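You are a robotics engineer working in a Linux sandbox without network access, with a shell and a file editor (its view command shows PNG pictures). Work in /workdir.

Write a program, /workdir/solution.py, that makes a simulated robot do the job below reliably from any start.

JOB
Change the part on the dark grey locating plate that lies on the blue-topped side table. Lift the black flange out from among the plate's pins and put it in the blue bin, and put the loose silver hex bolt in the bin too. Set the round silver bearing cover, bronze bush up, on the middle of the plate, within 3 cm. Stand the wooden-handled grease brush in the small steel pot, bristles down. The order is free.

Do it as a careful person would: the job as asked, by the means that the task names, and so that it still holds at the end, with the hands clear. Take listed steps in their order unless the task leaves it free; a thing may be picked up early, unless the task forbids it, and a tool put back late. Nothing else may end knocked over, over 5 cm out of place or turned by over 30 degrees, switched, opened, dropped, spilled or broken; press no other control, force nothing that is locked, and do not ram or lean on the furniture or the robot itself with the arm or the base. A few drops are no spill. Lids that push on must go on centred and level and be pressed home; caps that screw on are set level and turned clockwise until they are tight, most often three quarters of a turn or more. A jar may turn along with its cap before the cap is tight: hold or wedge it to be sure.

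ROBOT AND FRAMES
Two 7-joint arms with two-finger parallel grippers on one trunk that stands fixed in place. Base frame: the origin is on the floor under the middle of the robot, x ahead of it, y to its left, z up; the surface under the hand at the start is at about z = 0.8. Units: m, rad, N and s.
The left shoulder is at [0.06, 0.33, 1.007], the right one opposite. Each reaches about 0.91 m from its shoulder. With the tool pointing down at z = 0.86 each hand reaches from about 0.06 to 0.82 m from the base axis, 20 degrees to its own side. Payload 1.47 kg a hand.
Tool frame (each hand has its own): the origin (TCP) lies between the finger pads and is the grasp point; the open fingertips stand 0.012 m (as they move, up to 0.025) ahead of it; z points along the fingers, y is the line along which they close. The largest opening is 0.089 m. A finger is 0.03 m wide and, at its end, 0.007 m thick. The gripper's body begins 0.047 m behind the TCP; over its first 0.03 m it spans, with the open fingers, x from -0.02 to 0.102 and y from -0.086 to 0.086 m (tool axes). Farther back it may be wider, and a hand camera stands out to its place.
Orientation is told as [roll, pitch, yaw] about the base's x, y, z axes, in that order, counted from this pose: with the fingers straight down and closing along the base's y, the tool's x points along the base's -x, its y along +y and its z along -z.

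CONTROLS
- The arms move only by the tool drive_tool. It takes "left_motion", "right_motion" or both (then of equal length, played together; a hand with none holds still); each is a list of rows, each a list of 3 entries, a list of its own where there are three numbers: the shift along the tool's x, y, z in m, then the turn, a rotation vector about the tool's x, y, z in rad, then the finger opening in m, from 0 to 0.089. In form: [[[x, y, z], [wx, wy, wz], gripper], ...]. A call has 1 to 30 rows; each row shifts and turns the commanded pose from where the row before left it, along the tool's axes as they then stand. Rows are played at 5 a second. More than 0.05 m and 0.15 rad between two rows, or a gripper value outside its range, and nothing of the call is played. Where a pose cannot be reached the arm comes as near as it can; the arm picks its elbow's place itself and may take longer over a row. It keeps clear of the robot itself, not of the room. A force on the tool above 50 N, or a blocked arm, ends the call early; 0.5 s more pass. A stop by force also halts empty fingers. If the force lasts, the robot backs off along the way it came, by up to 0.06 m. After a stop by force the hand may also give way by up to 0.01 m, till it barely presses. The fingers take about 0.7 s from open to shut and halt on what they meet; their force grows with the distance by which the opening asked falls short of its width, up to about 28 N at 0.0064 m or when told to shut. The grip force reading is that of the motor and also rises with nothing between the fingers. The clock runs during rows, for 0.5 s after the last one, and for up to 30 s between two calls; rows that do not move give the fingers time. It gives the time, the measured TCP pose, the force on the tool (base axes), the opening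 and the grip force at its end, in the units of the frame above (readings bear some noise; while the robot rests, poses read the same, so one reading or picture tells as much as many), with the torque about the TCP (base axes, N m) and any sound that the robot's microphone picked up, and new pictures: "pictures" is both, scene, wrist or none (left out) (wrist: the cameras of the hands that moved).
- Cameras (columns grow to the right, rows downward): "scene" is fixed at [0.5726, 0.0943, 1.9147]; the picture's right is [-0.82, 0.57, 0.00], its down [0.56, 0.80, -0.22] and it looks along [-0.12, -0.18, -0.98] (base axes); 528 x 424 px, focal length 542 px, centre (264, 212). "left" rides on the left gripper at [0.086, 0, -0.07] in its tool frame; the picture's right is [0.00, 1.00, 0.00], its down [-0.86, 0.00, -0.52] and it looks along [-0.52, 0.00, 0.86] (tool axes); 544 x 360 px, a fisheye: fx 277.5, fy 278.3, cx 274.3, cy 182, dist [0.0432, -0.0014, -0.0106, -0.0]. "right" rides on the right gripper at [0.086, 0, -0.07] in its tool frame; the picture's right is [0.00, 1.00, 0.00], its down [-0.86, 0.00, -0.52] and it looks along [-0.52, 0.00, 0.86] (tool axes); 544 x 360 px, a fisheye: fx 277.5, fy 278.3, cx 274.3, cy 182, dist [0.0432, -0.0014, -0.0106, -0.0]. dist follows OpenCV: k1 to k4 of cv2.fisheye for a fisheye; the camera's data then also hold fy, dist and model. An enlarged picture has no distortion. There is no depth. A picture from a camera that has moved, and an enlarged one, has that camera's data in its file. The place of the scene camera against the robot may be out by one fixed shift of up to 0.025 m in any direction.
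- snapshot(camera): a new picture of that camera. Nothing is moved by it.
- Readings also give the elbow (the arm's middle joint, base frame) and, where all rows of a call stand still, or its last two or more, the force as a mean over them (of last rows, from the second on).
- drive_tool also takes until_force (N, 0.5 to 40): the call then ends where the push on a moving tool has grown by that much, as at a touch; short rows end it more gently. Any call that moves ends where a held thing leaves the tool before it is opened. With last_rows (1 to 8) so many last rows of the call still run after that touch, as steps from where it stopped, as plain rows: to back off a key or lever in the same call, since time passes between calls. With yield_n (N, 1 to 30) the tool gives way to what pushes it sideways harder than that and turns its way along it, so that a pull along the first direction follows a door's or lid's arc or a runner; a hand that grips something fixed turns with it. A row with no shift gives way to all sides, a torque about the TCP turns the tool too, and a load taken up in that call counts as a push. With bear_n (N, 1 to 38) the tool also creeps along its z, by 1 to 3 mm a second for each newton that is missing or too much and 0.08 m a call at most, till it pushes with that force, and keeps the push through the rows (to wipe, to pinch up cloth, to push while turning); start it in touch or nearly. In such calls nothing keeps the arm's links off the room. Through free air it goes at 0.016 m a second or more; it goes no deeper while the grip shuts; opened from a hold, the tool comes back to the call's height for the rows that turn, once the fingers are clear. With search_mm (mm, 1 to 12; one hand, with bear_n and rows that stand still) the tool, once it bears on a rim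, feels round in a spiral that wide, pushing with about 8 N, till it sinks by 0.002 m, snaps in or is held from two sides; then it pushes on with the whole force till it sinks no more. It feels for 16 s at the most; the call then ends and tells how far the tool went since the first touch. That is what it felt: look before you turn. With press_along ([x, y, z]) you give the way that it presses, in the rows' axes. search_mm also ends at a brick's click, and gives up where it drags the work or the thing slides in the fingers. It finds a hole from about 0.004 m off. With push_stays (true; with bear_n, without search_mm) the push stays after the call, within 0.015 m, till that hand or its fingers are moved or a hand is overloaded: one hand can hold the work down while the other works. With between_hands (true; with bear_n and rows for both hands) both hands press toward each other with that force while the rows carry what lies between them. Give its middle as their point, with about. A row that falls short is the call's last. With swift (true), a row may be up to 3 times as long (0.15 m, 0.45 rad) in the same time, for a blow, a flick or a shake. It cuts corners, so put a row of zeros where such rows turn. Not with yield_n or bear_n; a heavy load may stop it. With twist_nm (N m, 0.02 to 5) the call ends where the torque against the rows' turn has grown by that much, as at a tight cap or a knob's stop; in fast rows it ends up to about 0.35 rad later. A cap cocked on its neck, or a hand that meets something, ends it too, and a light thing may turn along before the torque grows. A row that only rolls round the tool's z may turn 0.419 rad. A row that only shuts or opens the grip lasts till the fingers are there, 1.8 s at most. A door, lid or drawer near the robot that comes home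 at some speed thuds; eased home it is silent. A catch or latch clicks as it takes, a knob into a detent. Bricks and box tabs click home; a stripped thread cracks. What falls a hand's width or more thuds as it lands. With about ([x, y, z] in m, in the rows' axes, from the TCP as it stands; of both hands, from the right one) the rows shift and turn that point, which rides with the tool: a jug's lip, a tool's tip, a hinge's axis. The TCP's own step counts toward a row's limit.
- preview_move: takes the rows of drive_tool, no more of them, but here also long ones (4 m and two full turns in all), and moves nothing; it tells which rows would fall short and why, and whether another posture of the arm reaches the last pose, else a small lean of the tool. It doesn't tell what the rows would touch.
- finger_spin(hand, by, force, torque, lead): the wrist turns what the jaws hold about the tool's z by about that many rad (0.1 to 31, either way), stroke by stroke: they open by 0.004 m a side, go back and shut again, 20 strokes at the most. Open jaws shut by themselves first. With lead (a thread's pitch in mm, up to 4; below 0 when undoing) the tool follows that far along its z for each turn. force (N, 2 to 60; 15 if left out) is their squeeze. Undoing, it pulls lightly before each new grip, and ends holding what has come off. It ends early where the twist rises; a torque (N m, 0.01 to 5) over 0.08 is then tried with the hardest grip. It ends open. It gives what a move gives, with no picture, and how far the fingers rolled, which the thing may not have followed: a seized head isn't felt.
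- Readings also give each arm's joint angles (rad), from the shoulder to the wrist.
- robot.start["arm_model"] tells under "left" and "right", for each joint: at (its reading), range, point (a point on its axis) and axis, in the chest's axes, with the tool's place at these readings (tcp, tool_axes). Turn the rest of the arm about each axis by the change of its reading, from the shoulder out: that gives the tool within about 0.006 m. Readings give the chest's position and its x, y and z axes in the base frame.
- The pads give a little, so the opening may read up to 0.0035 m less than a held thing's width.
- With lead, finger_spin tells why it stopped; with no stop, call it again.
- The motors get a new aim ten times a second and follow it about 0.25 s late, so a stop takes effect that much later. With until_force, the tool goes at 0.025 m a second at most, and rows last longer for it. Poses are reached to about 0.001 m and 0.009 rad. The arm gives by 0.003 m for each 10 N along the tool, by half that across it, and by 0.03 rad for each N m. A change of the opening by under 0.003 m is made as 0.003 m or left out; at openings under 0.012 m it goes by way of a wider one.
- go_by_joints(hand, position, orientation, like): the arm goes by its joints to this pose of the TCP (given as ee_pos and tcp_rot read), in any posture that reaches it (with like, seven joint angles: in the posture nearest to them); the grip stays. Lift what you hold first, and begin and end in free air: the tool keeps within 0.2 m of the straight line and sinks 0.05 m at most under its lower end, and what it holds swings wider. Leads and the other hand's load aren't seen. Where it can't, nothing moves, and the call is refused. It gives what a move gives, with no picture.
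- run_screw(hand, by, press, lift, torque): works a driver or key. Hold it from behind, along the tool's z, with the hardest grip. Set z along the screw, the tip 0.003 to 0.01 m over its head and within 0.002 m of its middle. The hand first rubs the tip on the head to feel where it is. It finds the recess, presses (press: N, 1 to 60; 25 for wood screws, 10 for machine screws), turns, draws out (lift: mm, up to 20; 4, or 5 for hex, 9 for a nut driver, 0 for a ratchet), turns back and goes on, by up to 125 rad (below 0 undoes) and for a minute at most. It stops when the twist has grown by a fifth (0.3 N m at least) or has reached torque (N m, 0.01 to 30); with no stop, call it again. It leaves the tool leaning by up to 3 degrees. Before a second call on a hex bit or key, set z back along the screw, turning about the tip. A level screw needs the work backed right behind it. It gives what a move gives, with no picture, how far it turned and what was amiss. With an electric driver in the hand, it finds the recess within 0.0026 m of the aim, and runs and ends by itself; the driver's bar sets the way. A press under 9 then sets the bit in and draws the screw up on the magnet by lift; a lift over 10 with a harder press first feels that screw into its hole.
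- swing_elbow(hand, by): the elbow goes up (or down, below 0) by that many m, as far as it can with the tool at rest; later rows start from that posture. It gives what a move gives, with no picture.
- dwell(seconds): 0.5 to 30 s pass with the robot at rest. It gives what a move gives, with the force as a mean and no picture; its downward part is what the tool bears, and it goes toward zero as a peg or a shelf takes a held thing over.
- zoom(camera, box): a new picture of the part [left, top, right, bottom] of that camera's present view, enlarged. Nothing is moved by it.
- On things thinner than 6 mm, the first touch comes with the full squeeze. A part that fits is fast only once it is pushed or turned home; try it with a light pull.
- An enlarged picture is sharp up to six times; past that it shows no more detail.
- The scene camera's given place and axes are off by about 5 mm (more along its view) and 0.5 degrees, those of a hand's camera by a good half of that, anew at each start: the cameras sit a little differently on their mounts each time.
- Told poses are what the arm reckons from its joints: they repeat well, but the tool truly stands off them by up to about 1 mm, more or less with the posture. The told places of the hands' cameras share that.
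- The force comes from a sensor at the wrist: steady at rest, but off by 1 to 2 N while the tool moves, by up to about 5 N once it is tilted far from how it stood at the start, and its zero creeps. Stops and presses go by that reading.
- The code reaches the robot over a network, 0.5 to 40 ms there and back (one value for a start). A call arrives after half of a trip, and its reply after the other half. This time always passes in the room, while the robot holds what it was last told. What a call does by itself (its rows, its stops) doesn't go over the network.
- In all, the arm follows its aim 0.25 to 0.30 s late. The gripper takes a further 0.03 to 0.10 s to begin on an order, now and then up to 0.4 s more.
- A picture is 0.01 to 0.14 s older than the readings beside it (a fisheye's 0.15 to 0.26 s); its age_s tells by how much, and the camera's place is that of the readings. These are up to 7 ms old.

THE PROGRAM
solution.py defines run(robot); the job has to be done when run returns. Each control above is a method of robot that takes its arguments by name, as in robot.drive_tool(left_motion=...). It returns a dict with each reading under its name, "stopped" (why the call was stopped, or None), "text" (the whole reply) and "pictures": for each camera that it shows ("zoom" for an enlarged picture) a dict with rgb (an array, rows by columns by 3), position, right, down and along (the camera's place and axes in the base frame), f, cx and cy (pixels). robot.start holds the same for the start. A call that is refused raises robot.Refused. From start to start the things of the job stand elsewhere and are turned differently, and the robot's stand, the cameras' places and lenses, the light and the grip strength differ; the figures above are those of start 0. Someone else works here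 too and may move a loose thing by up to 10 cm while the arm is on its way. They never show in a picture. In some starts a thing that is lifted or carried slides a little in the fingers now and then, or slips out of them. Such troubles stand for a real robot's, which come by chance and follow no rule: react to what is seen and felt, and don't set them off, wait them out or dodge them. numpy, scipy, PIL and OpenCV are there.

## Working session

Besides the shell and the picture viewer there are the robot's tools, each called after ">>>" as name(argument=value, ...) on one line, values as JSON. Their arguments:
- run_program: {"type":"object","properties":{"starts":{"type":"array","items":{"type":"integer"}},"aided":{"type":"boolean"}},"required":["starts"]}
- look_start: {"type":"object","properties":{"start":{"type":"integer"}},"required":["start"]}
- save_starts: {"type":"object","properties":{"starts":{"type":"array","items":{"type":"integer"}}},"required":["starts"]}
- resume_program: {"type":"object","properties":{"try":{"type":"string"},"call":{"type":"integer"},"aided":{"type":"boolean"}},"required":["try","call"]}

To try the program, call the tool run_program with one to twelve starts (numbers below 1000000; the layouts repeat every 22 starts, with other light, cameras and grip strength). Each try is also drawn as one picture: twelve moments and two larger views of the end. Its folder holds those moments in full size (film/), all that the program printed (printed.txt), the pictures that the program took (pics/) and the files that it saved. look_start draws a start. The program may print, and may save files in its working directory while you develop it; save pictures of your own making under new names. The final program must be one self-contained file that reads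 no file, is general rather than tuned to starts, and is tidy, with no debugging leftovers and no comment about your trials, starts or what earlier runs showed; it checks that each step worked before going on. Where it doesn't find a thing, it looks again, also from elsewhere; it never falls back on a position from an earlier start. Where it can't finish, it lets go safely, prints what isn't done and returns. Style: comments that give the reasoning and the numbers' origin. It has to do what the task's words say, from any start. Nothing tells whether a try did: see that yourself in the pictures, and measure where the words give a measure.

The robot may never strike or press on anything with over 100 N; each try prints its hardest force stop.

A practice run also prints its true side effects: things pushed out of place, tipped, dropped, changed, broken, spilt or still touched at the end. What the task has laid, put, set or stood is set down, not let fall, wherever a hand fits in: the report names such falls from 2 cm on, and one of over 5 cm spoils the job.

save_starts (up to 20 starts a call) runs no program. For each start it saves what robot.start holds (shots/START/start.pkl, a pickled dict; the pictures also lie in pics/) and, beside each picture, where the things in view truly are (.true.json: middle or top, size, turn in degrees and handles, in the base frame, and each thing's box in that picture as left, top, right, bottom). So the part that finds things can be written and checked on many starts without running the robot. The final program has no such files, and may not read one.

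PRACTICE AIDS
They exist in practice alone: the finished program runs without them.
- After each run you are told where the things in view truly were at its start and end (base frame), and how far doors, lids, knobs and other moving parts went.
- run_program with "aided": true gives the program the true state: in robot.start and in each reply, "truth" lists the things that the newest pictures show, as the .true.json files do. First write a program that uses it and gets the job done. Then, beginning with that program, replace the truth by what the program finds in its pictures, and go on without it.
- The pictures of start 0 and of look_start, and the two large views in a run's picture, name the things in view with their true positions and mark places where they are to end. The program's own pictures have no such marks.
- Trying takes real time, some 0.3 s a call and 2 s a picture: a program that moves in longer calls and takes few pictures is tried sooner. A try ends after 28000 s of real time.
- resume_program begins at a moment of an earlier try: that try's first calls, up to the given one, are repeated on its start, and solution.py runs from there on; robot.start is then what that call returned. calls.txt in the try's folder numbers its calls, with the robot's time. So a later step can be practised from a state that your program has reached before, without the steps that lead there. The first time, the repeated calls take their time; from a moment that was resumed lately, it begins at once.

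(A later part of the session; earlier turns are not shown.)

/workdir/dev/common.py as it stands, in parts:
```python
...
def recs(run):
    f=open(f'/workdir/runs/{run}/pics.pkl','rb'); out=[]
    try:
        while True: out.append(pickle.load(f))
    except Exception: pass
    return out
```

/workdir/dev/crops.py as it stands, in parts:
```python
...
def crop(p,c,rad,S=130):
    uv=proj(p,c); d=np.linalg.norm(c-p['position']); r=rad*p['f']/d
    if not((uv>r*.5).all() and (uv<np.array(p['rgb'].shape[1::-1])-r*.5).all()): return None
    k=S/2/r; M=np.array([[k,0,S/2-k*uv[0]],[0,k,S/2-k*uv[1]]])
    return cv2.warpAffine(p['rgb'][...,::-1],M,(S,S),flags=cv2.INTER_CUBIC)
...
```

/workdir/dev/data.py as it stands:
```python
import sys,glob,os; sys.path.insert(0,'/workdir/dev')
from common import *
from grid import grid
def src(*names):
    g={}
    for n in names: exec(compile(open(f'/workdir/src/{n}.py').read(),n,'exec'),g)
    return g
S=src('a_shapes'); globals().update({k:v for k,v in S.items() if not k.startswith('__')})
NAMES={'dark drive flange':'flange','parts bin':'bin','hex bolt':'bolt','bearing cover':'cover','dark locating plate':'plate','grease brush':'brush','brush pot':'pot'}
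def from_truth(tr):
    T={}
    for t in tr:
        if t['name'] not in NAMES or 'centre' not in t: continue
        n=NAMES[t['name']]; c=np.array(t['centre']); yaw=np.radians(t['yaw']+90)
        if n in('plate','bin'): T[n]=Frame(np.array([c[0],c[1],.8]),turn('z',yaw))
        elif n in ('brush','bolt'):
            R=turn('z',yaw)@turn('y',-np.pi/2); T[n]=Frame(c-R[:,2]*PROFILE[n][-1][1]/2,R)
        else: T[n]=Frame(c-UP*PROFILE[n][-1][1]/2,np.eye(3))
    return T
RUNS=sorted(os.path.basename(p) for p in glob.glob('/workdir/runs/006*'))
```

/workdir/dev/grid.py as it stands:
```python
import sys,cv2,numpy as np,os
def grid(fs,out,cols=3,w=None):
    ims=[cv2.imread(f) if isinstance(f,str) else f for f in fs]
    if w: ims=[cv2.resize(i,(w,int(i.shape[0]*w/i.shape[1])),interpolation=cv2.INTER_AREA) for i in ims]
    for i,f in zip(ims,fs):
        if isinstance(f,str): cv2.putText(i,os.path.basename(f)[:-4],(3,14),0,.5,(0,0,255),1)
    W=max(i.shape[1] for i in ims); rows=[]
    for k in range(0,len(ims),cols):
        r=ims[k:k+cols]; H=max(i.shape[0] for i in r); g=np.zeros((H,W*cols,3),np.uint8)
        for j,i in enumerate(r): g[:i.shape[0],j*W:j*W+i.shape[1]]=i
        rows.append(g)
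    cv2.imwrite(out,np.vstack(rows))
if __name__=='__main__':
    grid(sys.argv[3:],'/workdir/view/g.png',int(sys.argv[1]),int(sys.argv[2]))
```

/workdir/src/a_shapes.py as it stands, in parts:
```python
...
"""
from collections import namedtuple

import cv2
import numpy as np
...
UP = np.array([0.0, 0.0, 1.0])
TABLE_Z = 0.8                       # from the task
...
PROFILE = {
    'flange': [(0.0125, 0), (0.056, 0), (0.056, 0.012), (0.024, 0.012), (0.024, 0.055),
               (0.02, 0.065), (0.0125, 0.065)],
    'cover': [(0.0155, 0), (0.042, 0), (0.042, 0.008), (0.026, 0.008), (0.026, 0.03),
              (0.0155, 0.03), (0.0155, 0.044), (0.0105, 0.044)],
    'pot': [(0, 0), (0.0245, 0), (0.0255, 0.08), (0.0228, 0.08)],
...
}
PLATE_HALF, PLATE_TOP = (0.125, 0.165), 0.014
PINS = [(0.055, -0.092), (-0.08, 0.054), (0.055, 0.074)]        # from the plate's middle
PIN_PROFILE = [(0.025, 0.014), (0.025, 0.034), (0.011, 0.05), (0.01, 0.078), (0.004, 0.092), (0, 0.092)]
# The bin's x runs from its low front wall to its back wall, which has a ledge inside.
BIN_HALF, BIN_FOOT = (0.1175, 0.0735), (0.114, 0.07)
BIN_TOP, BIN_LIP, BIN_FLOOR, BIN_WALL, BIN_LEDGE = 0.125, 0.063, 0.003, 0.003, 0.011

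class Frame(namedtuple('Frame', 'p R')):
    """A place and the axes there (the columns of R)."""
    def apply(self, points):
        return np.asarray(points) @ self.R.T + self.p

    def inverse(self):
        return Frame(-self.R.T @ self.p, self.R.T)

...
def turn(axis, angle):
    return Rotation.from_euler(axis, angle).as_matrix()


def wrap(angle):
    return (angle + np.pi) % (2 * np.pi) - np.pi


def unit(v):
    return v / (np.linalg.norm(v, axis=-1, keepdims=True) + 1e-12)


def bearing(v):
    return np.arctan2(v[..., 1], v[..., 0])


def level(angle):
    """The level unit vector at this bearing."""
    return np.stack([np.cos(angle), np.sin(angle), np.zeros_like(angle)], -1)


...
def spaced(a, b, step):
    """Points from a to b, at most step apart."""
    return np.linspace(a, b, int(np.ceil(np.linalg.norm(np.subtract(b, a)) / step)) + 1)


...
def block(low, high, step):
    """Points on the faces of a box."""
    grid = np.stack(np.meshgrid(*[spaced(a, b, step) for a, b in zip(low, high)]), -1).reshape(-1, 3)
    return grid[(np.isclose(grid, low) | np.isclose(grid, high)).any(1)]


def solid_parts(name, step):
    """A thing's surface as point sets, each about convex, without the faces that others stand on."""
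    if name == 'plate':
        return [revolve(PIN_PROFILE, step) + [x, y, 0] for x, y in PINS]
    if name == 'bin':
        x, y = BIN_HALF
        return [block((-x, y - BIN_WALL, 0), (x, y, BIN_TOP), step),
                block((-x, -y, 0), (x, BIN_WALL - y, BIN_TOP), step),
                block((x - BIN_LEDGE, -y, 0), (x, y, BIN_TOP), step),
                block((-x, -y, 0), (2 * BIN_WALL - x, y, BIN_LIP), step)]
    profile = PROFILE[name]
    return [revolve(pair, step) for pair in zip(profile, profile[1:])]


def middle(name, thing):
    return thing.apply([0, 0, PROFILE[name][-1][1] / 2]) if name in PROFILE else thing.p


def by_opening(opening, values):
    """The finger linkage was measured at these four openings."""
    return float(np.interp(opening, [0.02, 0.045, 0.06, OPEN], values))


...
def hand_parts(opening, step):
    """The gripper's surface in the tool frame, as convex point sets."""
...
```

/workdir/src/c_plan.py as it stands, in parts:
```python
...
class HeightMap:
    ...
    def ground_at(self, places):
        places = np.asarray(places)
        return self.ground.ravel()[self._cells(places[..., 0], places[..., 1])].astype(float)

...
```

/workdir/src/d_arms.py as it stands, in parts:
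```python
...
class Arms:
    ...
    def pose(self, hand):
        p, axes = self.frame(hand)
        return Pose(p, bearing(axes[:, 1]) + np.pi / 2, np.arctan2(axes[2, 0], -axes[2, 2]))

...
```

View /workdir/view/g.png

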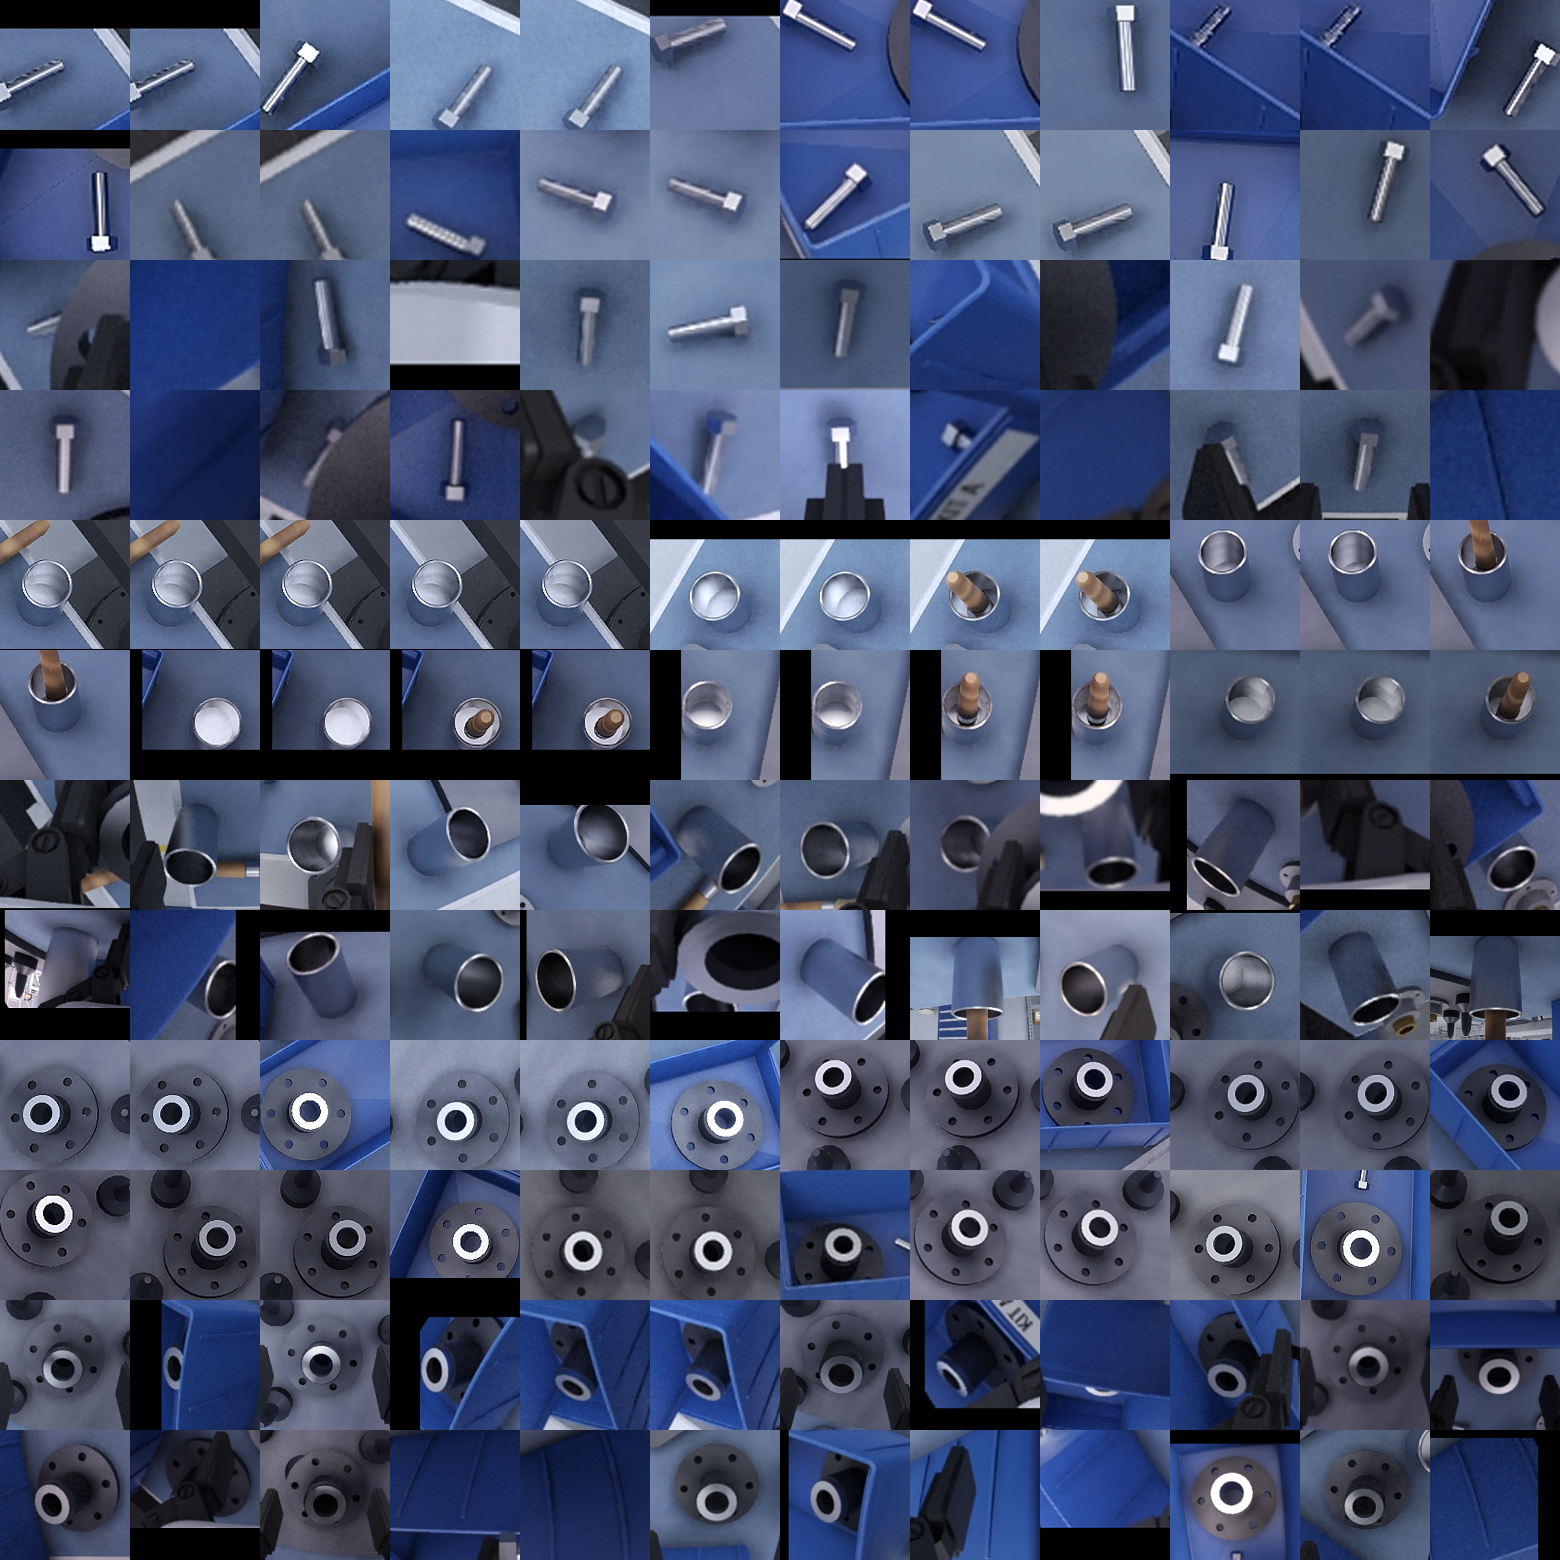

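```bash
cd /workdir && cat > src/b_vision.py <<'E'

# ---------------------------------------------------------------------------
# Seeing. Each thing has marks: places on or beside it where a picture should show an edge
# or a colour. Its pose is the one whose marks, projected into the picture, fit best.
# ---------------------------------------------------------------------------

BLUE, GREY, WARM, DARK, EDGE = range(5)     # kinds of mark
DIRECTIONS = 8                              # edges are told apart by direction in this many steps

Marks = namedtuple('Marks', 'points tangents kinds weights')
# fit is about 0.1 by chance and 1 for a perfect match; seen is the share of the marks in view.
Match = namedtuple('Match', 'frame fit seen')


def ramp(x, zero, one):
    return np.clip((x - zero) / (one - zero), 0, 1)


def log_colours(picture, floor=8):
    """In logarithms, light and colour cast are mere offsets. The floor calms the grain in the dark."""
    return np.log(cv2.GaussianBlur(picture['rgb'].astype(np.float32), (0, 0), 0.7) + floor)


def table_colour(picture):
    """The table top's colour as this camera renders it: the commonest pale blue in the picture."""
    logs = log_colours(picture).reshape(-1, 3)
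    blueness = logs[:, 2] - logs[:, 0]
    # Floor, plate and arms are grey and make up over a third of the picture; the top is about 0.2 bluer.
    lit = logs[:, 1] > np.log(60)
    guess = np.percentile(blueness[lit], 20) + 0.22
    for spread in (0.12, 0.08, 0.06):
        pale_blue = lit & (np.abs(blueness - guess) < spread)
        guess = np.median(blueness[pale_blue])
    return np.median(logs[pale_blue], axis=0)


class View:
    """A picture, with a map for each kind of mark that tells from 0 to 255 how well a pixel suits it."""

    def __init__(self, picture, table, robot_parts=()):
        self.picture, self.softened = picture, {}
        self.camera = Frame(np.array(picture['position']), np.array([picture[k] for k in ('right', 'down', 'along')]).T)
        logs = log_colours(picture) - table
        # Against the table top the bin is 0.2 to 0.8 bluer; steel is 0.2 less blue, wood and bronze 0.55 or more.
        blueness = logs[..., 2] - logs[..., 0]
        warm = ramp(blueness, -0.36, -0.48)
        colours = [ramp(blueness, 0.1, 0.25), ramp(blueness, -0.06, -0.15) - warm, warm, ramp(logs[..., 1], -0.2, -0.9)]
        self.maps = [(255 * m).astype(np.uint8) for m in colours + self._edges()]
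        self.covered = np.pad(np.zeros(np.subtract(blueness.shape, 4), np.uint8), 2, constant_values=1)
        for part in robot_parts:
            ahead = part[(part - self.camera.p) @ self.camera.axis > 0.005]
            if len(ahead):
                outline = cv2.convexHull(self.project(ahead).astype(np.int32))
                cv2.fillConvexPoly(self.covered, outline, 1)
                cv2.polylines(self.covered, [outline], True, 1, 5)

    def _edges(self):
        logs = log_colours(self.picture, 25)
        dx, dy = cv2.Sobel(logs, -1, 1, 0), cv2.Sobel(logs, -1, 0, 1)
        # With doubled angles an edge counts alike whichever of its sides is the brighter one.
        doubled, power = ((dy - 1j * dx) ** 2).sum(2), (dx ** 2 + dy ** 2).sum(2) + 1e-9
        strength = np.sqrt(power)
        # Any edge well above the grain comes near 1 along its crest.
        crest = strength / (cv2.dilate(strength, np.ones((5, 5))) + 3 * np.median(strength))
        return [crest * np.clip((doubled * np.complex64(np.exp(-2j * np.pi * k / DIRECTIONS))).real / power, 0, 1) ** 2
                for k in range(DIRECTIONS)]

    def project(self, points):
        lens = self.picture
        x, y, z = np.moveaxis((points - self.camera.p) @ self.camera.R, -1, 0)
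        if lens.get('model') == 'fisheye':
            aside = np.hypot(x, y) + 1e-9
            angle = np.minimum(np.arctan2(aside, z), 1.5)
            scale = angle * np.polyval([*lens['dist'][::-1], 1], angle ** 2) / aside
        else:
            scale = 1 / np.maximum(z, 1e-3)
        return np.stack([lens['cx'] + lens['f'] * scale * x, lens['cy'] + lens.get('fy', lens['f']) * scale * y], -1)

    def soften(self, slack, place):
        """The maps, widened so that a mark near this place still scores when it is off by slack."""
        n = int(round(min(12, slack * self.picture['f'] / np.linalg.norm(place - self.camera.p))))
        if n not in self.softened:
            disc = cv2.getStructuringElement(cv2.MORPH_ELLIPSE, (2 * n + 1, 2 * n + 1))
            maps = np.array([cv2.GaussianBlur(cv2.dilate(m, disc) if kind >= EDGE else m, (0, 0), 0.4 + 0.5 * n)
                             for kind, m in enumerate(self.maps)])
            # What the robot hides, or lies outside the picture, speaks neither for nor against a pose.
            maps[:EDGE, self.covered > 0], maps[EDGE:, self.covered > 0] = 128, 50
            self.softened[n] = maps
        return self.softened[n]

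    def _pixels(self, places):
        rows, columns = self.covered.shape
        return np.clip(places[..., 1], 0, rows - 1).astype(int), np.clip(places[..., 0], 0, columns - 1).astype(int)

    def shows(self, points):
        return self.covered[self._pixels(self.project(points))] == 0

    def read(self, maps, points, tangents, kinds):
        places = self.project(points)
        direction = np.round(bearing(self.project(points + 1e-4 * tangents) - places) * DIRECTIONS / np.pi).astype(int)
        return maps[(kinds + (kinds == EDGE) * (direction % DIRECTIONS), *self._pixels(places))] / np.float32(255)


def ring(radius, z, x=0.0, y=0.0):
    angles = np.linspace(0, 2 * np.pi, 32, endpoint=False)
    return radius * level(angles) + [x, y, z], level(angles + np.pi / 2)


def lines(*paths, step=0.005):
    """Points and tangents along paths of straight pieces."""
    pieces = [spaced(a, b, step) for path in paths for a, b in zip(path, path[1:])]
    return np.vstack([(p[1:] + p[:-1]) / 2 for p in pieces]), np.vstack([unit(p[1:] - p[:-1]) for p in pieces])


def rectangle(half, grow, z):
    x, y = np.add(half, grow)
    return lines([(x, y, z), (-x, y, z), (-x, -y, z), (x, -y, z), (x, y, z)], step=0.015)


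def flanks(profile, eye, angle=np.pi / 2):
    """Two lines along a round thing, this far round from the side that faces the eye."""
    return lines(*[[r * level(bearing(eye) + side) + z * UP for r, z in profile] for side in (angle, -angle)])


def mark_groups(name, eye):
    """(kind, weight, points and tangents) in the thing's frame. Each colour also has marks of
    opposite weight where it must not be, so that a plain surface scores nothing."""
    if name == 'plate':
        pins = [group for x, y in PINS for group in (
            (DARK, 1, ring(0.016, 0.0445, x, y)), (DARK, -1, ring(0.036, 0.034, x, y)), (EDGE, 0.5, ring(0.025, 0.034, x, y)))]
        return pins + [(EDGE, 4, rectangle(PLATE_HALF, 0, PLATE_TOP)),
                       (GREY, 2, rectangle(PLATE_HALF, -0.01, PLATE_TOP)), (GREY, -2, rectangle(PLATE_HALF, 0.012, 0.007))]
    if name == 'bin':
        (x, y), top, lip = BIN_HALF, BIN_TOP, BIN_LIP

        def rim(x, y, top, lip):
            return lines([(-x, y, lip), (-x, y, top), (x, y, top), (x, -y, top), (-x, -y, top), (-x, -y, lip), (-x, y, lip)], step=0.01)

        return [(EDGE, 5, rim(x, y, top, lip)), (EDGE, 2, rectangle(BIN_FOOT, 0, BIN_FLOOR)),
                (BLUE, 3, rim(x - 0.003, y - 0.003, top, lip)), (BLUE, 1, rectangle(BIN_FOOT, -0.015, BIN_FLOOR)),
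                (BLUE, -3, rim(x + 0.008, y + 0.008, top, lip)), (BLUE, -3, rectangle(BIN_FOOT, 0.012, 0))]
    if name == 'flange':
        return [(EDGE, 2, ring(0.0125, 0.065)), (EDGE, 2, ring(0.02, 0.065)), (EDGE, 3, ring(0.056, 0.012)),
                (DARK, 2, ring(0.008, 0.065)), (DARK, -2, ring(0.016, 0.065)), (WARM, -3, ring(0.014, 0.065))]
    if name == 'cover':
        return [(EDGE, 3, ring(0.042, 0.008)), (EDGE, 1.5, ring(0.0155, 0.044)), (EDGE, 1.5, ring(0.0105, 0.044)),
                (WARM, 3, ring(0.013, 0.044)), (WARM, -3, ring(0.034, 0.008))]
    if name == 'pot':
        # Its outside mirrors the table, which leaves the rim and the grey inside to go by.
        return [(EDGE, 3, ring(0.0255, 0.08)), (EDGE, 3, ring(0.0228, 0.08)), (EDGE, 1, flanks(PROFILE[name][1:3], eye)),
                (GREY, 2, ring(0.019, 0.08)), (GREY, -2, ring(0.032, 0.08))]
    if name == 'brush':
        profile = PROFILE[name]
        return [(EDGE, 3, flanks(profile[1:-1], eye)), *[(EDGE, 1, ring(r, z)) for r, z in profile[1:4]],
                (WARM, 1.5, flanks(profile[1:3], eye, 0.4)), (WARM, -1.5, flanks(profile[2:4], eye, 0.4)),    # steel ferrule
                (WARM, 3, flanks(profile[3:6], eye, 0.4)), (WARM, -3, flanks([(0, -0.008), (0.018, 0), (0.015, 0.165), (0, 0.173)], eye))]
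    # The bolt lies with its x up. Only its top looks grey; its sides mirror the ground.
    head = [(0.008, y, z) for y, z in ((-0.0046, 0.008), (-0.0046, 0), (0.0046, 0), (0.0046, 0.008))]
    shank = [(0.003, y, z) for y, z in ((-0.004, 0.01), (-0.004, 0.048), (0.004, 0.048), (0.004, 0.01))]
    around = [(0.005, y, z) for y, z in ((0.009, 0.012), (0.009, 0.054), (-0.009, 0.054), (-0.009, 0.012))]
    behind = [(0.005, y, z) for y, z in ((0.013, 0.008), (0.008, -0.007), (-0.008, -0.007), (-0.013, 0.008))]
    return [(EDGE, 2, lines(head, step=0.002)), (EDGE, 3, lines(shank, step=0.003)),
            (GREY, 1.5, lines([(0.008, -0.004, 0.004), (0.008, 0.004, 0.004)], step=0.001)),
            (GREY, 3, lines([(0.005, 0, 0.01), (0.005, 0, 0.047)], step=0.002)),
            (GREY, -3, lines(around, step=0.003)), (GREY, -2, lines(behind, step=0.003))]


def inside(name, points, grow):
    """Which points, in the thing's frame, lie within it once it is grown by that much."""
    x, y, z = np.moveaxis(points, -1, 0)

    def within(profile, radius):
        radii, heights = np.array(profile).T
        widest = np.maximum if grow > 0 else np.minimum
        return radius < widest(*[np.interp(z + dz, heights, radii, -1, -1) for dz in (grow, -grow)]) + grow

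    if name in PROFILE:
        return within(PROFILE[name], np.hypot(x, y))
    half = PLATE_HALF if name == 'plate' else BIN_HALF
    out = np.maximum(np.abs(x) - half[0], np.abs(y) - half[1])
    if name == 'plate':
        nearest_pin = np.min([np.hypot(x - px, y - py) for px, py in PINS], axis=0)
        return (out < grow) & (z < PLATE_TOP - 0.001) | within(PIN_PROFILE, nearest_pin)
    out = out + (BIN_HALF[0] - BIN_FOOT[0]) * (1 - z / BIN_TOP)
    top = np.where((x < 0) & (np.abs(y) < half[1] - BIN_LEDGE - grow), BIN_LIP, BIN_TOP)
    return (out < grow) & (out > -BIN_WALL - abs(grow)) & (z < top + grow)


def in_the_way(name, points, eye, grow, stretch=(0.003, 0.25)):
    """Whether the thing lies on this stretch of the line from each point to the eye, all in its frame."""
    steps = np.arange(*stretch, 0.003)[:, None, None]
    return inside(name, points + steps * unit(eye - points), grow).any(0)


def hidden_by(others, points, eye):
    hidden = np.zeros(len(points), bool)
    for name, frame in others.items():
        hidden |= in_the_way(name, frame.inverse().apply(points), frame.inverse().apply(eye), 0.003)
    return hidden


def marks_of(name, eye):
    """The marks that the thing itself leaves in sight of the eye, weighted so that a perfect match scores 1."""
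    groups = [(points, tangents, np.full(len(points), kind), np.full(len(points), weight / len(points)))
              for kind, weight, (points, tangents) in mark_groups(name, eye)]
    marks = Marks(*map(np.concatenate, zip(*groups)))
    # A mark beside the thing is also of no use with the thing behind it.
    backed = ~inside(name, marks.points, 0.002) & (marks.weights < 0) & in_the_way(name, marks.points, eye, 0.001, (-0.15, 0))
    keep = ~in_the_way(name, marks.points, eye, -0.0007) & ~backed
    marks = Marks(*[field[keep] for field in marks])
    return marks._replace(weights=marks.weights / max(marks.weights.clip(0).sum(), 1e-9))


def resting(name, place, yaw, things):
    """The thing as it stands or lies at this place on the table, on the plate or in the bin."""
    place = np.array([place[0], place[1], ground_at(things, place)])
    if name in LYING:
        return Frame(place + LYING[name] * UP - PROFILE[name][-1][1] / 2 * level(yaw), turn('z', yaw + np.pi) @ turn('y', -np.pi / 2))
    return Frame(place, turn('z', yaw))


def sweep(view, name, centre, reach, others):
    """The likeliest resting poses on a grid round the centre, by the marks that show from above."""
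    step, turns = {'plate': (0.008, 72), 'bin': (0.006, 72), 'brush': (0.004, 72), 'bolt': (0.002, 36)}.get(name, (0.002, 1))
    model = resting(name, (0, 0), 0.0, {})
    marks = marks_of(name, model.inverse().apply([0, 0, 100]))
    points, tangents = model.apply(marks.points) - TABLE_Z * UP, marks.tangents @ model.R.T
    n, pad = int(reach / step), int(np.hypot(*points[:, :2].T).max() / step) + 1
    grid = np.moveaxis(np.mgrid[-n - pad:n + pad + 1, -n - pad:n + pad + 1], 0, -1) * step + centre[:2]
    grid = np.dstack([grid, ground_at(supports(name, others), grid)])
    maps = view.soften(0.8 * step, grid[n + pad, n + pad])

    # With the picture redrawn from above at a mark's height, moving the thing is a mere shift.
    @lru_cache(None)
    def from_above(height, kind, direction):
        return view.read(maps, grid + height * step * UP, level(direction * np.pi / DIRECTIONS), kind)

    best, best_yaw = np.full((2 * n + 1,) * 2, -1, np.float32), np.zeros((2 * n + 1,) * 2)
    for yaw in np.linspace(0, 2 * np.pi, turns, endpoint=False):
        cells = np.round(points @ turn('z', yaw).T / step).astype(int) + [pad, pad, 0]
        directions = np.round((bearing(tangents) + yaw) * DIRECTIONS / np.pi) % DIRECTIONS * (marks.kinds == EDGE)
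        score = sum(np.float32(weight) * from_above(height, kind, direction)[i:i + 2 * n + 1, j:j + 2 * n + 1]
                    for (i, j, height), kind, direction, weight in zip(cells, marks.kinds, directions, marks.weights))
        best_yaw[score > best] = yaw
        best = np.maximum(best, score)
    peaks = np.argwhere(best == cv2.dilate(best, np.ones((9, 9))))
    peaks = peaks[np.argsort(-best[tuple(peaks.T)])[:150]]
    places = grid[tuple((peaks + pad).T)]
    clear = ~hidden_by(others, places + points[:, 2].max() * UP, view.camera.p)
    return [(place, best_yaw[i, j]) for place, (i, j) in zip(places[clear], peaks[clear])]


def refine(view, name, frame, shifts, turns, others):
    """The best match near a pose. shifts and turns (about the thing's middle) are vectors that say
    in which ways, and by about how much, the pose may be off. Each round tries a cloud of poses and
    draws the next cloud round the best fifth, on sharper maps as the cloud shrinks."""
    moves = np.array([[*shift, 0, 0, 0] for shift in shifts] + [[0, 0, 0, *spin] for spin in turns])
    pivot, random = middle(name, frame), np.random.default_rng(0)
    marks = marks_of(name, frame.inverse().apply(view.camera.p))
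    marks = marks._replace(points=frame.apply(marks.points), tangents=marks.tangents @ frame.R.T)
    clear = ~hidden_by(others, marks.points, view.camera.p) & view.shows(marks.points)
    points, tangents, kinds, weights = [field[clear] for field in marks]
    seen = weights.clip(0).sum()
    if seen < 0.1:
        return Match(frame, 0.0, seen)

    def scores(amounts, slack):
        twists = amounts @ moves
        spins = Rotation.from_rotvec(-twists[:, 3:]).as_matrix()
        moved = (points - pivot) @ spins + pivot + twists[:, None, :3]
        return view.read(view.soften(slack, pivot), moved, tangents @ spins, kinds) @ weights

    mean, spread = np.zeros(len(moves)), np.eye(len(moves))
    for slack in np.geomspace(np.linalg.norm(shifts[0]) / 2, 0.0003, 4 + len(moves)):
        amounts = random.multivariate_normal(mean, spread, 40 * len(moves))
        # A slight pull toward the first guess settles what the picture leaves open.
        order = np.argsort(0.002 * (amounts ** 2).sum(1) - scores(amounts, slack))
        best = amounts[order[:len(order) // 5]]
        mean, spread = best.mean(0), (best - mean).T @ (best - mean) / len(best) + 0.05 * spread
    twist = mean @ moves
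    spin = Rotation.from_rotvec(twist[3:]).as_matrix()
    found = Frame(pivot + twist[:3] + spin @ (frame.p - pivot), spin @ frame.R)
    return Match(found, float(scores(mean[None], 0.0008)[0] / seen), seen)


def refine_resting(view, name, frame, others, off=0.004):
    """The best match among poses that slide and turn on the ground."""
    lever = {'plate': 0.2, 'bin': 0.12, 'brush': 0.08, 'bolt': 0.03}.get(name)
    return refine(view, name, frame, off * np.eye(3)[:2], [off / lever * UP] if lever else [], others)


def search(view, name, centre, reach, others):
    """The best match within reach of the centre."""
    ends = (0, np.pi) if name in ('bin', 'bolt') else (0,)          # from above, their two ends look much alike
    matches = [refine_resting(view, name, resting(name, place, yaw + end, supports(name, others)), others)
               for place, yaw in sweep(view, name, centre, reach, others)[:5] for end in ends]
    if not matches:
        return Match(None, 0.0, 0.0)
    best = max(matches, key=lambda match: match.fit * np.sqrt(match.seen))
    return refine_resting(view, name, best.frame, others, 0.002)

E
python - <<'E'
import re
p='/workdir/src/a_shapes.py'; s=open(p).read()
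s=s.replace("from collections import namedtuple\n","from collections import namedtuple\nfrom functools import lru_cache\n")
s=s.replace("PLATE_HALF, PLATE_TOP =","LYING = {'brush': 0.012, 'bolt': 0.008}     # these lie on their side, with the axis this high\nPLATE_HALF, PLATE_TOP =")
s=s.replace('''                block((-x, -y, 0), (2 * BIN_WALL - x, y, BIN_LIP), step)]''','''                block((-x, -y, 0), (2 * BIN_WALL - x, y, BIN_LIP), step),
                block((-x, y - BIN_LEDGE, 0), (BIN_WALL - x, y, BIN_TOP), step),
                block((-x, -y, 0), (BIN_WALL - x, BIN_LEDGE - y, BIN_TOP), step)]''')
s=s.replace("which has a ledge inside.\n","which has a ledge inside.\n# Over the front wall the side walls turn inward by as much as that ledge.\n")
s=s.replace('''def by_opening(''','''def ground_at(things, places):
    """The height of what one would stand on at these places: table, plate or the bin's floor."""
    places = np.asarray(places)[..., :2]
    ground = np.full(places.shape[:-1], TABLE_Z)
    for name, half, z in (('plate', PLATE_HALF, PLATE_TOP), ('bin', BIN_HALF, BIN_FLOOR)):
        if name in things:
            over = (np.abs((places - things[name].p[:2]) @ things[name].R[:2, :2]) < half).all(-1)
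            ground = np.where(over, TABLE_Z + z, ground)
    return ground


def supports(name, things):
    """Plate and bin stand on the table; the others may also rest on or in those two."""
    return things if name in PROFILE else {}


def by_opening(''')
open(p,'w').write(s)
E
cat > dev/vis.py <<'E'
import sys,time; sys.path.insert(0,'/workdir/dev')
from data import *
V=src('a_shapes','b_vision'); globals().update({k:v for k,v in V.items() if not k.startswith('__')})
def mosaic(tiles):
    a,b,c,d=[t['rgb'] for t in tiles]
    return dict(tiles[0],rgb=np.hstack([np.vstack([a,b]),np.vstack([c,d])]))
def tool(rd,h): return Frame(np.array(rd[h+'_ee_pos']),turn('xyz',rd[h+'_tcp_rot'])@np.diag([-1.,1,-1]))
def hand_cover(rd,h):
    P=hand_parts(rd[h+'_width'],.01); return [tool(rd,h).apply(p) for p in P[:1]+P[7:]]
COL={0:(255,0,0),1:(255,255,0),2:(0,128,255),3:(255,0,255),4:(0,255,0)}
def draw(view,found,S=2,only_edges=True):
    im=cv2.resize(view.picture['rgb'][...,::-1],None,fx=S,fy=S,interpolation=cv2.INTER_CUBIC)
    cv2.drawContours(im,cv2.findContours(cv2.resize(view.covered,None,fx=S,fy=S),cv2.RETR_LIST,1)[0],-1,(0,0,160),1)
    for n,f in found.items():
        m=marks_of(n,f.inverse().apply(view.camera.p))
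        for uv,k,w in zip(view.project(f.apply(m.points))*S-.5,m.kinds,m.weights):
            if k==4 or not only_edges: cv2.circle(im,tuple(np.round(np.clip(uv,-1e4,1e4)*16).astype(int)),14,COL[k] if w>0 else (0,0,255),-1,cv2.LINE_AA,4)
    return im
ORDER=('plate','bin','flange','cover','pot','brush','bolt')
def yaw_of(n,f): return bearing(f.axis) if n in LYING else bearing(f.R[:,0])
E
cat > dev/t_scene.py <<'E'
from vis import *
ims=[]
for run in RUNS:
    R=recs(run); Z=[r for r in R if r['cam']=='zoom']; tc=table_colour(R[0]['pic'])
    for k in (0,4):
        if len(Z)<k+4: continue
        t0=time.time(); v=View(mosaic([z['pic'] for z in Z[k:k+4]]),tc); T=from_truth(Z[k+3]['truth'].values()); F={}; o=[]
        for n in ORDER:
            m=search(v,n,np.array([.6,.05]),.45,F)
            e=(middle(n,m.frame)-middle(n,T[n]))[:2]*1000
            if n=='plate': e0=e
            dy=np.degrees(wrap(yaw_of(n,m.frame)-yaw_of(n,T[n]))) if n not in('flange','cover','pot') else 0
            o.append('%s %.2f/%.1f e%.0f y%.0f'%(n[:3],m.fit,m.seen,np.linalg.norm(e-e0*(n!='plate')),dy))
            if m.fit>.3: F[n]=m.frame
        print(run[4:],k,' | '.join(o),'%.1fs'%(time.time()-t0)); ims.append(draw(v,F,1))
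grid(ims[:4],'/workdir/view/g.png',2,900)
E
cd dev && python t_scene.py
```

```text
start0 0 pla 0.78/1.0 e23 y0 | bin 0.70/1.0 e4 y0 | fla 0.74/1.0 e1 y0 | cov 0.84/1.0 e2 y0 | pot 0.59/1.0 e2 y0 | bru 0.74/1.0 e3 y-0 | bol 0.75/1.0 e3 y-6 5.1s
start0 4 pla 0.78/1.0 e23 y0 | bin 0.69/1.0 e4 y0 | fla 0.61/1.0 e2 y0 | cov 0.86/1.0 e1 y0 | pot 0.59/1.0 e3 y0 | bru 0.30/0.8 e61 y19 | bol 0.69/1.0 e4 y170 4.7s
start11 0 pla 0.78/0.8 e19 y-0 | bin 0.71/1.0 e8 y0 | fla 0.70/1.0 e1 y0 | cov 0.80/1.0 e3 y0 | pot 0.70/1.0 e2 y0 | bru 0.74/1.0 e3 y-1 | bol 0.74/1.0 e3 y-7 4.4s
start11 4 pla 0.78/0.8 e19 y-0 | bin 0.69/1.0 e8 y0 | fla 0.63/1.0 e3 y0 | cov 0.85/1.0 e0 y0 | pot 0.60/1.0 e3 y0 | bru 0.12/0.6 e63 y-112 | bol 0.74/1.0 e2 y-172 4.4s
start14 0 pla 0.74/1.0 e27 y0 | bin 0.72/1.0 e5 y-180 | fla 0.76/1.0 e2 y0 | cov 0.84/1.0 e6 y0 | pot 0.73/1.0 e5 y0 | bru 0.74/1.0 e8 y-2 | bol 0.79/1.0 e8 y-9 4.5s
start14 4 pla 0.74/1.0 e27 y0 | bin 0.70/1.0 e6 y-0 | fla 0.81/0.9 e7 y0 | cov 0.86/1.0 e2 y0 | pot 0.60/1.0 e5 y0 | bru 0.57/1.0 e323 y-21 | bol 0.82/1.0 e6 y-177 4.5s
start16 0 pla 0.75/0.9 e19 y0 | bin 0.74/1.0 e8 y-0 | fla 0.75/1.0 e4 y0 | cov 0.85/1.0 e2 y0 | pot 0.73/1.0 e5 y0 | bru 0.73/1.0 e5 y-1 | bol 0.78/1.0 e5 y-9 4.5s
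start16 4 pla 0.74/0.9 e19 y0 | bin 0.71/1.0 e14 y-180 | fla 0.81/0.9 e7 y0 | cov 0.86/1.0 e3 y0 | pot 0.56/1.0 e5 y0 | bru 0.50/1.0 e335 y139 | bol 0.86/1.0 e7 y-1 4.9s
start2 0 pla 0.78/1.0 e27 y0 | bin 0.78/1.0 e4 y-0 | fla 0.66/1.0 e0 y0 | cov 0.86/1.0 e1 y0 | pot 0.75/1.0 e2 y0 | bru 0.74/1.0 e2 y0 | bol 0.77/1.0 e1 y-7 4.7s
start2 4 pla 0.78/1.0 e27 y0 | bin 0.69/1.0 e3 y0 | fla 0.72/1.0 e1 y0 | cov 0.86/1.0 e0 y0 | pot 0.60/1.0 e3 y0 | bru 0.15/0.8 e453 y-22 | bol 0.45/1.0 e159 y-87 4.6s
start20 0 pla 0.76/1.0 e26 y-0 | bin 0.74/1.0 e0 y-0 | fla 0.78/1.0 e2 y0 | cov 0.84/1.0 e3 y0 | pot 0.74/1.0 e3 y0 | bru 0.79/1.0 e4 y-0 | bol 0.78/1.0 e3 y-6 4.5s
start20 4 pla 0.77/1.0 e26 y-0 | bin 0.72/1.0 e0 y-0 | fla 0.69/1.0 e3 y0 | cov 0.84/1.0 e2 y0 | pot 0.71/1.0 e3 y0 | bru 0.23/1.0 e439 y140 | bol 0.75/1.0 e4 y-8 4.2s
start3 0 pla 0.73/1.0 e22 y0 | bin 0.63/1.0 e11 y0 | fla 0.68/1.0 e2 y0 | cov 0.83/1.0 e7 y0 | pot 0.66/1.0 e7 y0 | bru 0.67/1.0 e10 y-1 | bol 0.66/1.0 e12 y-9 4.1s
start3 4 pla 0.73/1.0 e22 y0 | bin 0.61/1.0 e11 y0 | fla 0.68/0.9 e9 y0 | cov 0.84/1.0 e4 y0 | pot 0.56/1.0 e8 y0 | bru 0.05/0.5 e70 y-174 | bol 0.82/1.0 e9 y-6 4.3s
start5 0 pla 0.76/1.0 e16 y0 | bin 0.71/1.0 e13 y179 | fla 0.76/1.0 e5 y0 | cov 0.85/1.0 e10 y0 | pot 0.70/1.0 e7 y0 | bru 0.75/1.0 e11 y-0 | bol 0.78/1.0 e10 y-4 4.2s
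start5 4 pla 0.76/1.0 e16 y0 | bin 0.67/1.0 e13 y179 | fla 0.76/0.9 e10 y0 | cov 0.86/1.0 e5 y0 | pot 0.61/1.0 e7 y0 | bru 0.21/1.0 e418 y-68 | bol 0.89/1.0 e12 y-6 4.5s
start7 0 pla 0.79/1.0 e15 y-0 | bin 0.72/1.0 e7 y179 | fla 0.78/1.0 e0 y0 | cov 0.86/1.0 e3 y0 | pot 0.71/1.0 e4 y0 | bru 0.77/1.0 e5 y-1 | bol 0.82/1.0 e5 y-10 4.6s
start7 4 pla 0.78/1.0 e15 y-0 | bin 0.71/1.0 e7 y179 | fla 0.78/1.0 e4 y0 | cov 0.87/1.0 e1 y0 | pot 0.58/1.0 e3 y0 | bru 0.08/0.5 e59 y94 | bol 0.81/1.0 e5 y-6 4.1s
start8 0 pla 0.79/1.0 e13 y-0 | bin 0.77/1.0 e3 y1 | fla 0.79/1.0 e0 y0 | cov 0.84/1.0 e1 y0 | pot 0.64/1.0 e1 y0 | bru 0.78/1.0 e2 y-0 | bol 0.82/1.0 e2 y-9 4.4s
start8 4 pla 0.80/1.0 e13 y0 | bin 0.78/1.0 e2 y1 | fla 0.79/1.0 e2 y0 | cov 0.85/1.0 e0 y0 | pot 0.58/1.0 e0 y0 | bru 0.24/1.0 e465 y-41 | bol 0.84/1.0 e2 y-8 4.4s
```

```bash
cd /workdir/dev && cat > t_bin2.py <<'E'
from vis import *
ims=[]
for run in RUNS:
    R=recs(run); Z=[r for r in R if r['cam']=='zoom']; tc=table_colour(R[0]['pic'])
    v=View(mosaic([z['pic'] for z in Z[:4]]),tc); T=from_truth(Z[3]['truth'].values())
    f=T['bin']
    for off in (.012,.004,.002): f=refine(v,'bin',f,off*np.eye(3),[.01*UP],{}).frame
    g=np.moveaxis(np.mgrid[-.1:.1:.0006,-.16:.16:.0006],0,-1)[...,::-1]; g=np.dstack([g,np.full(g.shape[:2],BIN_TOP)])
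    uv=(v.project(f.apply(g))-.5).astype(np.float32)
    im=cv2.remap(v.picture['rgb'][...,::-1].copy(),uv[...,0],uv[...,1],cv2.INTER_CUBIC); im=cv2.convertScaleAbs(im,alpha=1.3)
    cv2.putText(im,str(f.inverse().apply(v.camera.p).round(2)),(3,14),0,.5,(0,0,255),1)
    for x in np.arange(.08,.121,.01): 
        for sg in (1,-1): u=int((sg*x+.16)/.0006); cv2.line(im,(u,160),(u,170),(0,255,255),1)
    ims.append(im)
grid(ims[:9],'/workdir/view/g.png',3)
E
python t_bin2.py
```

```text
(no output)
```

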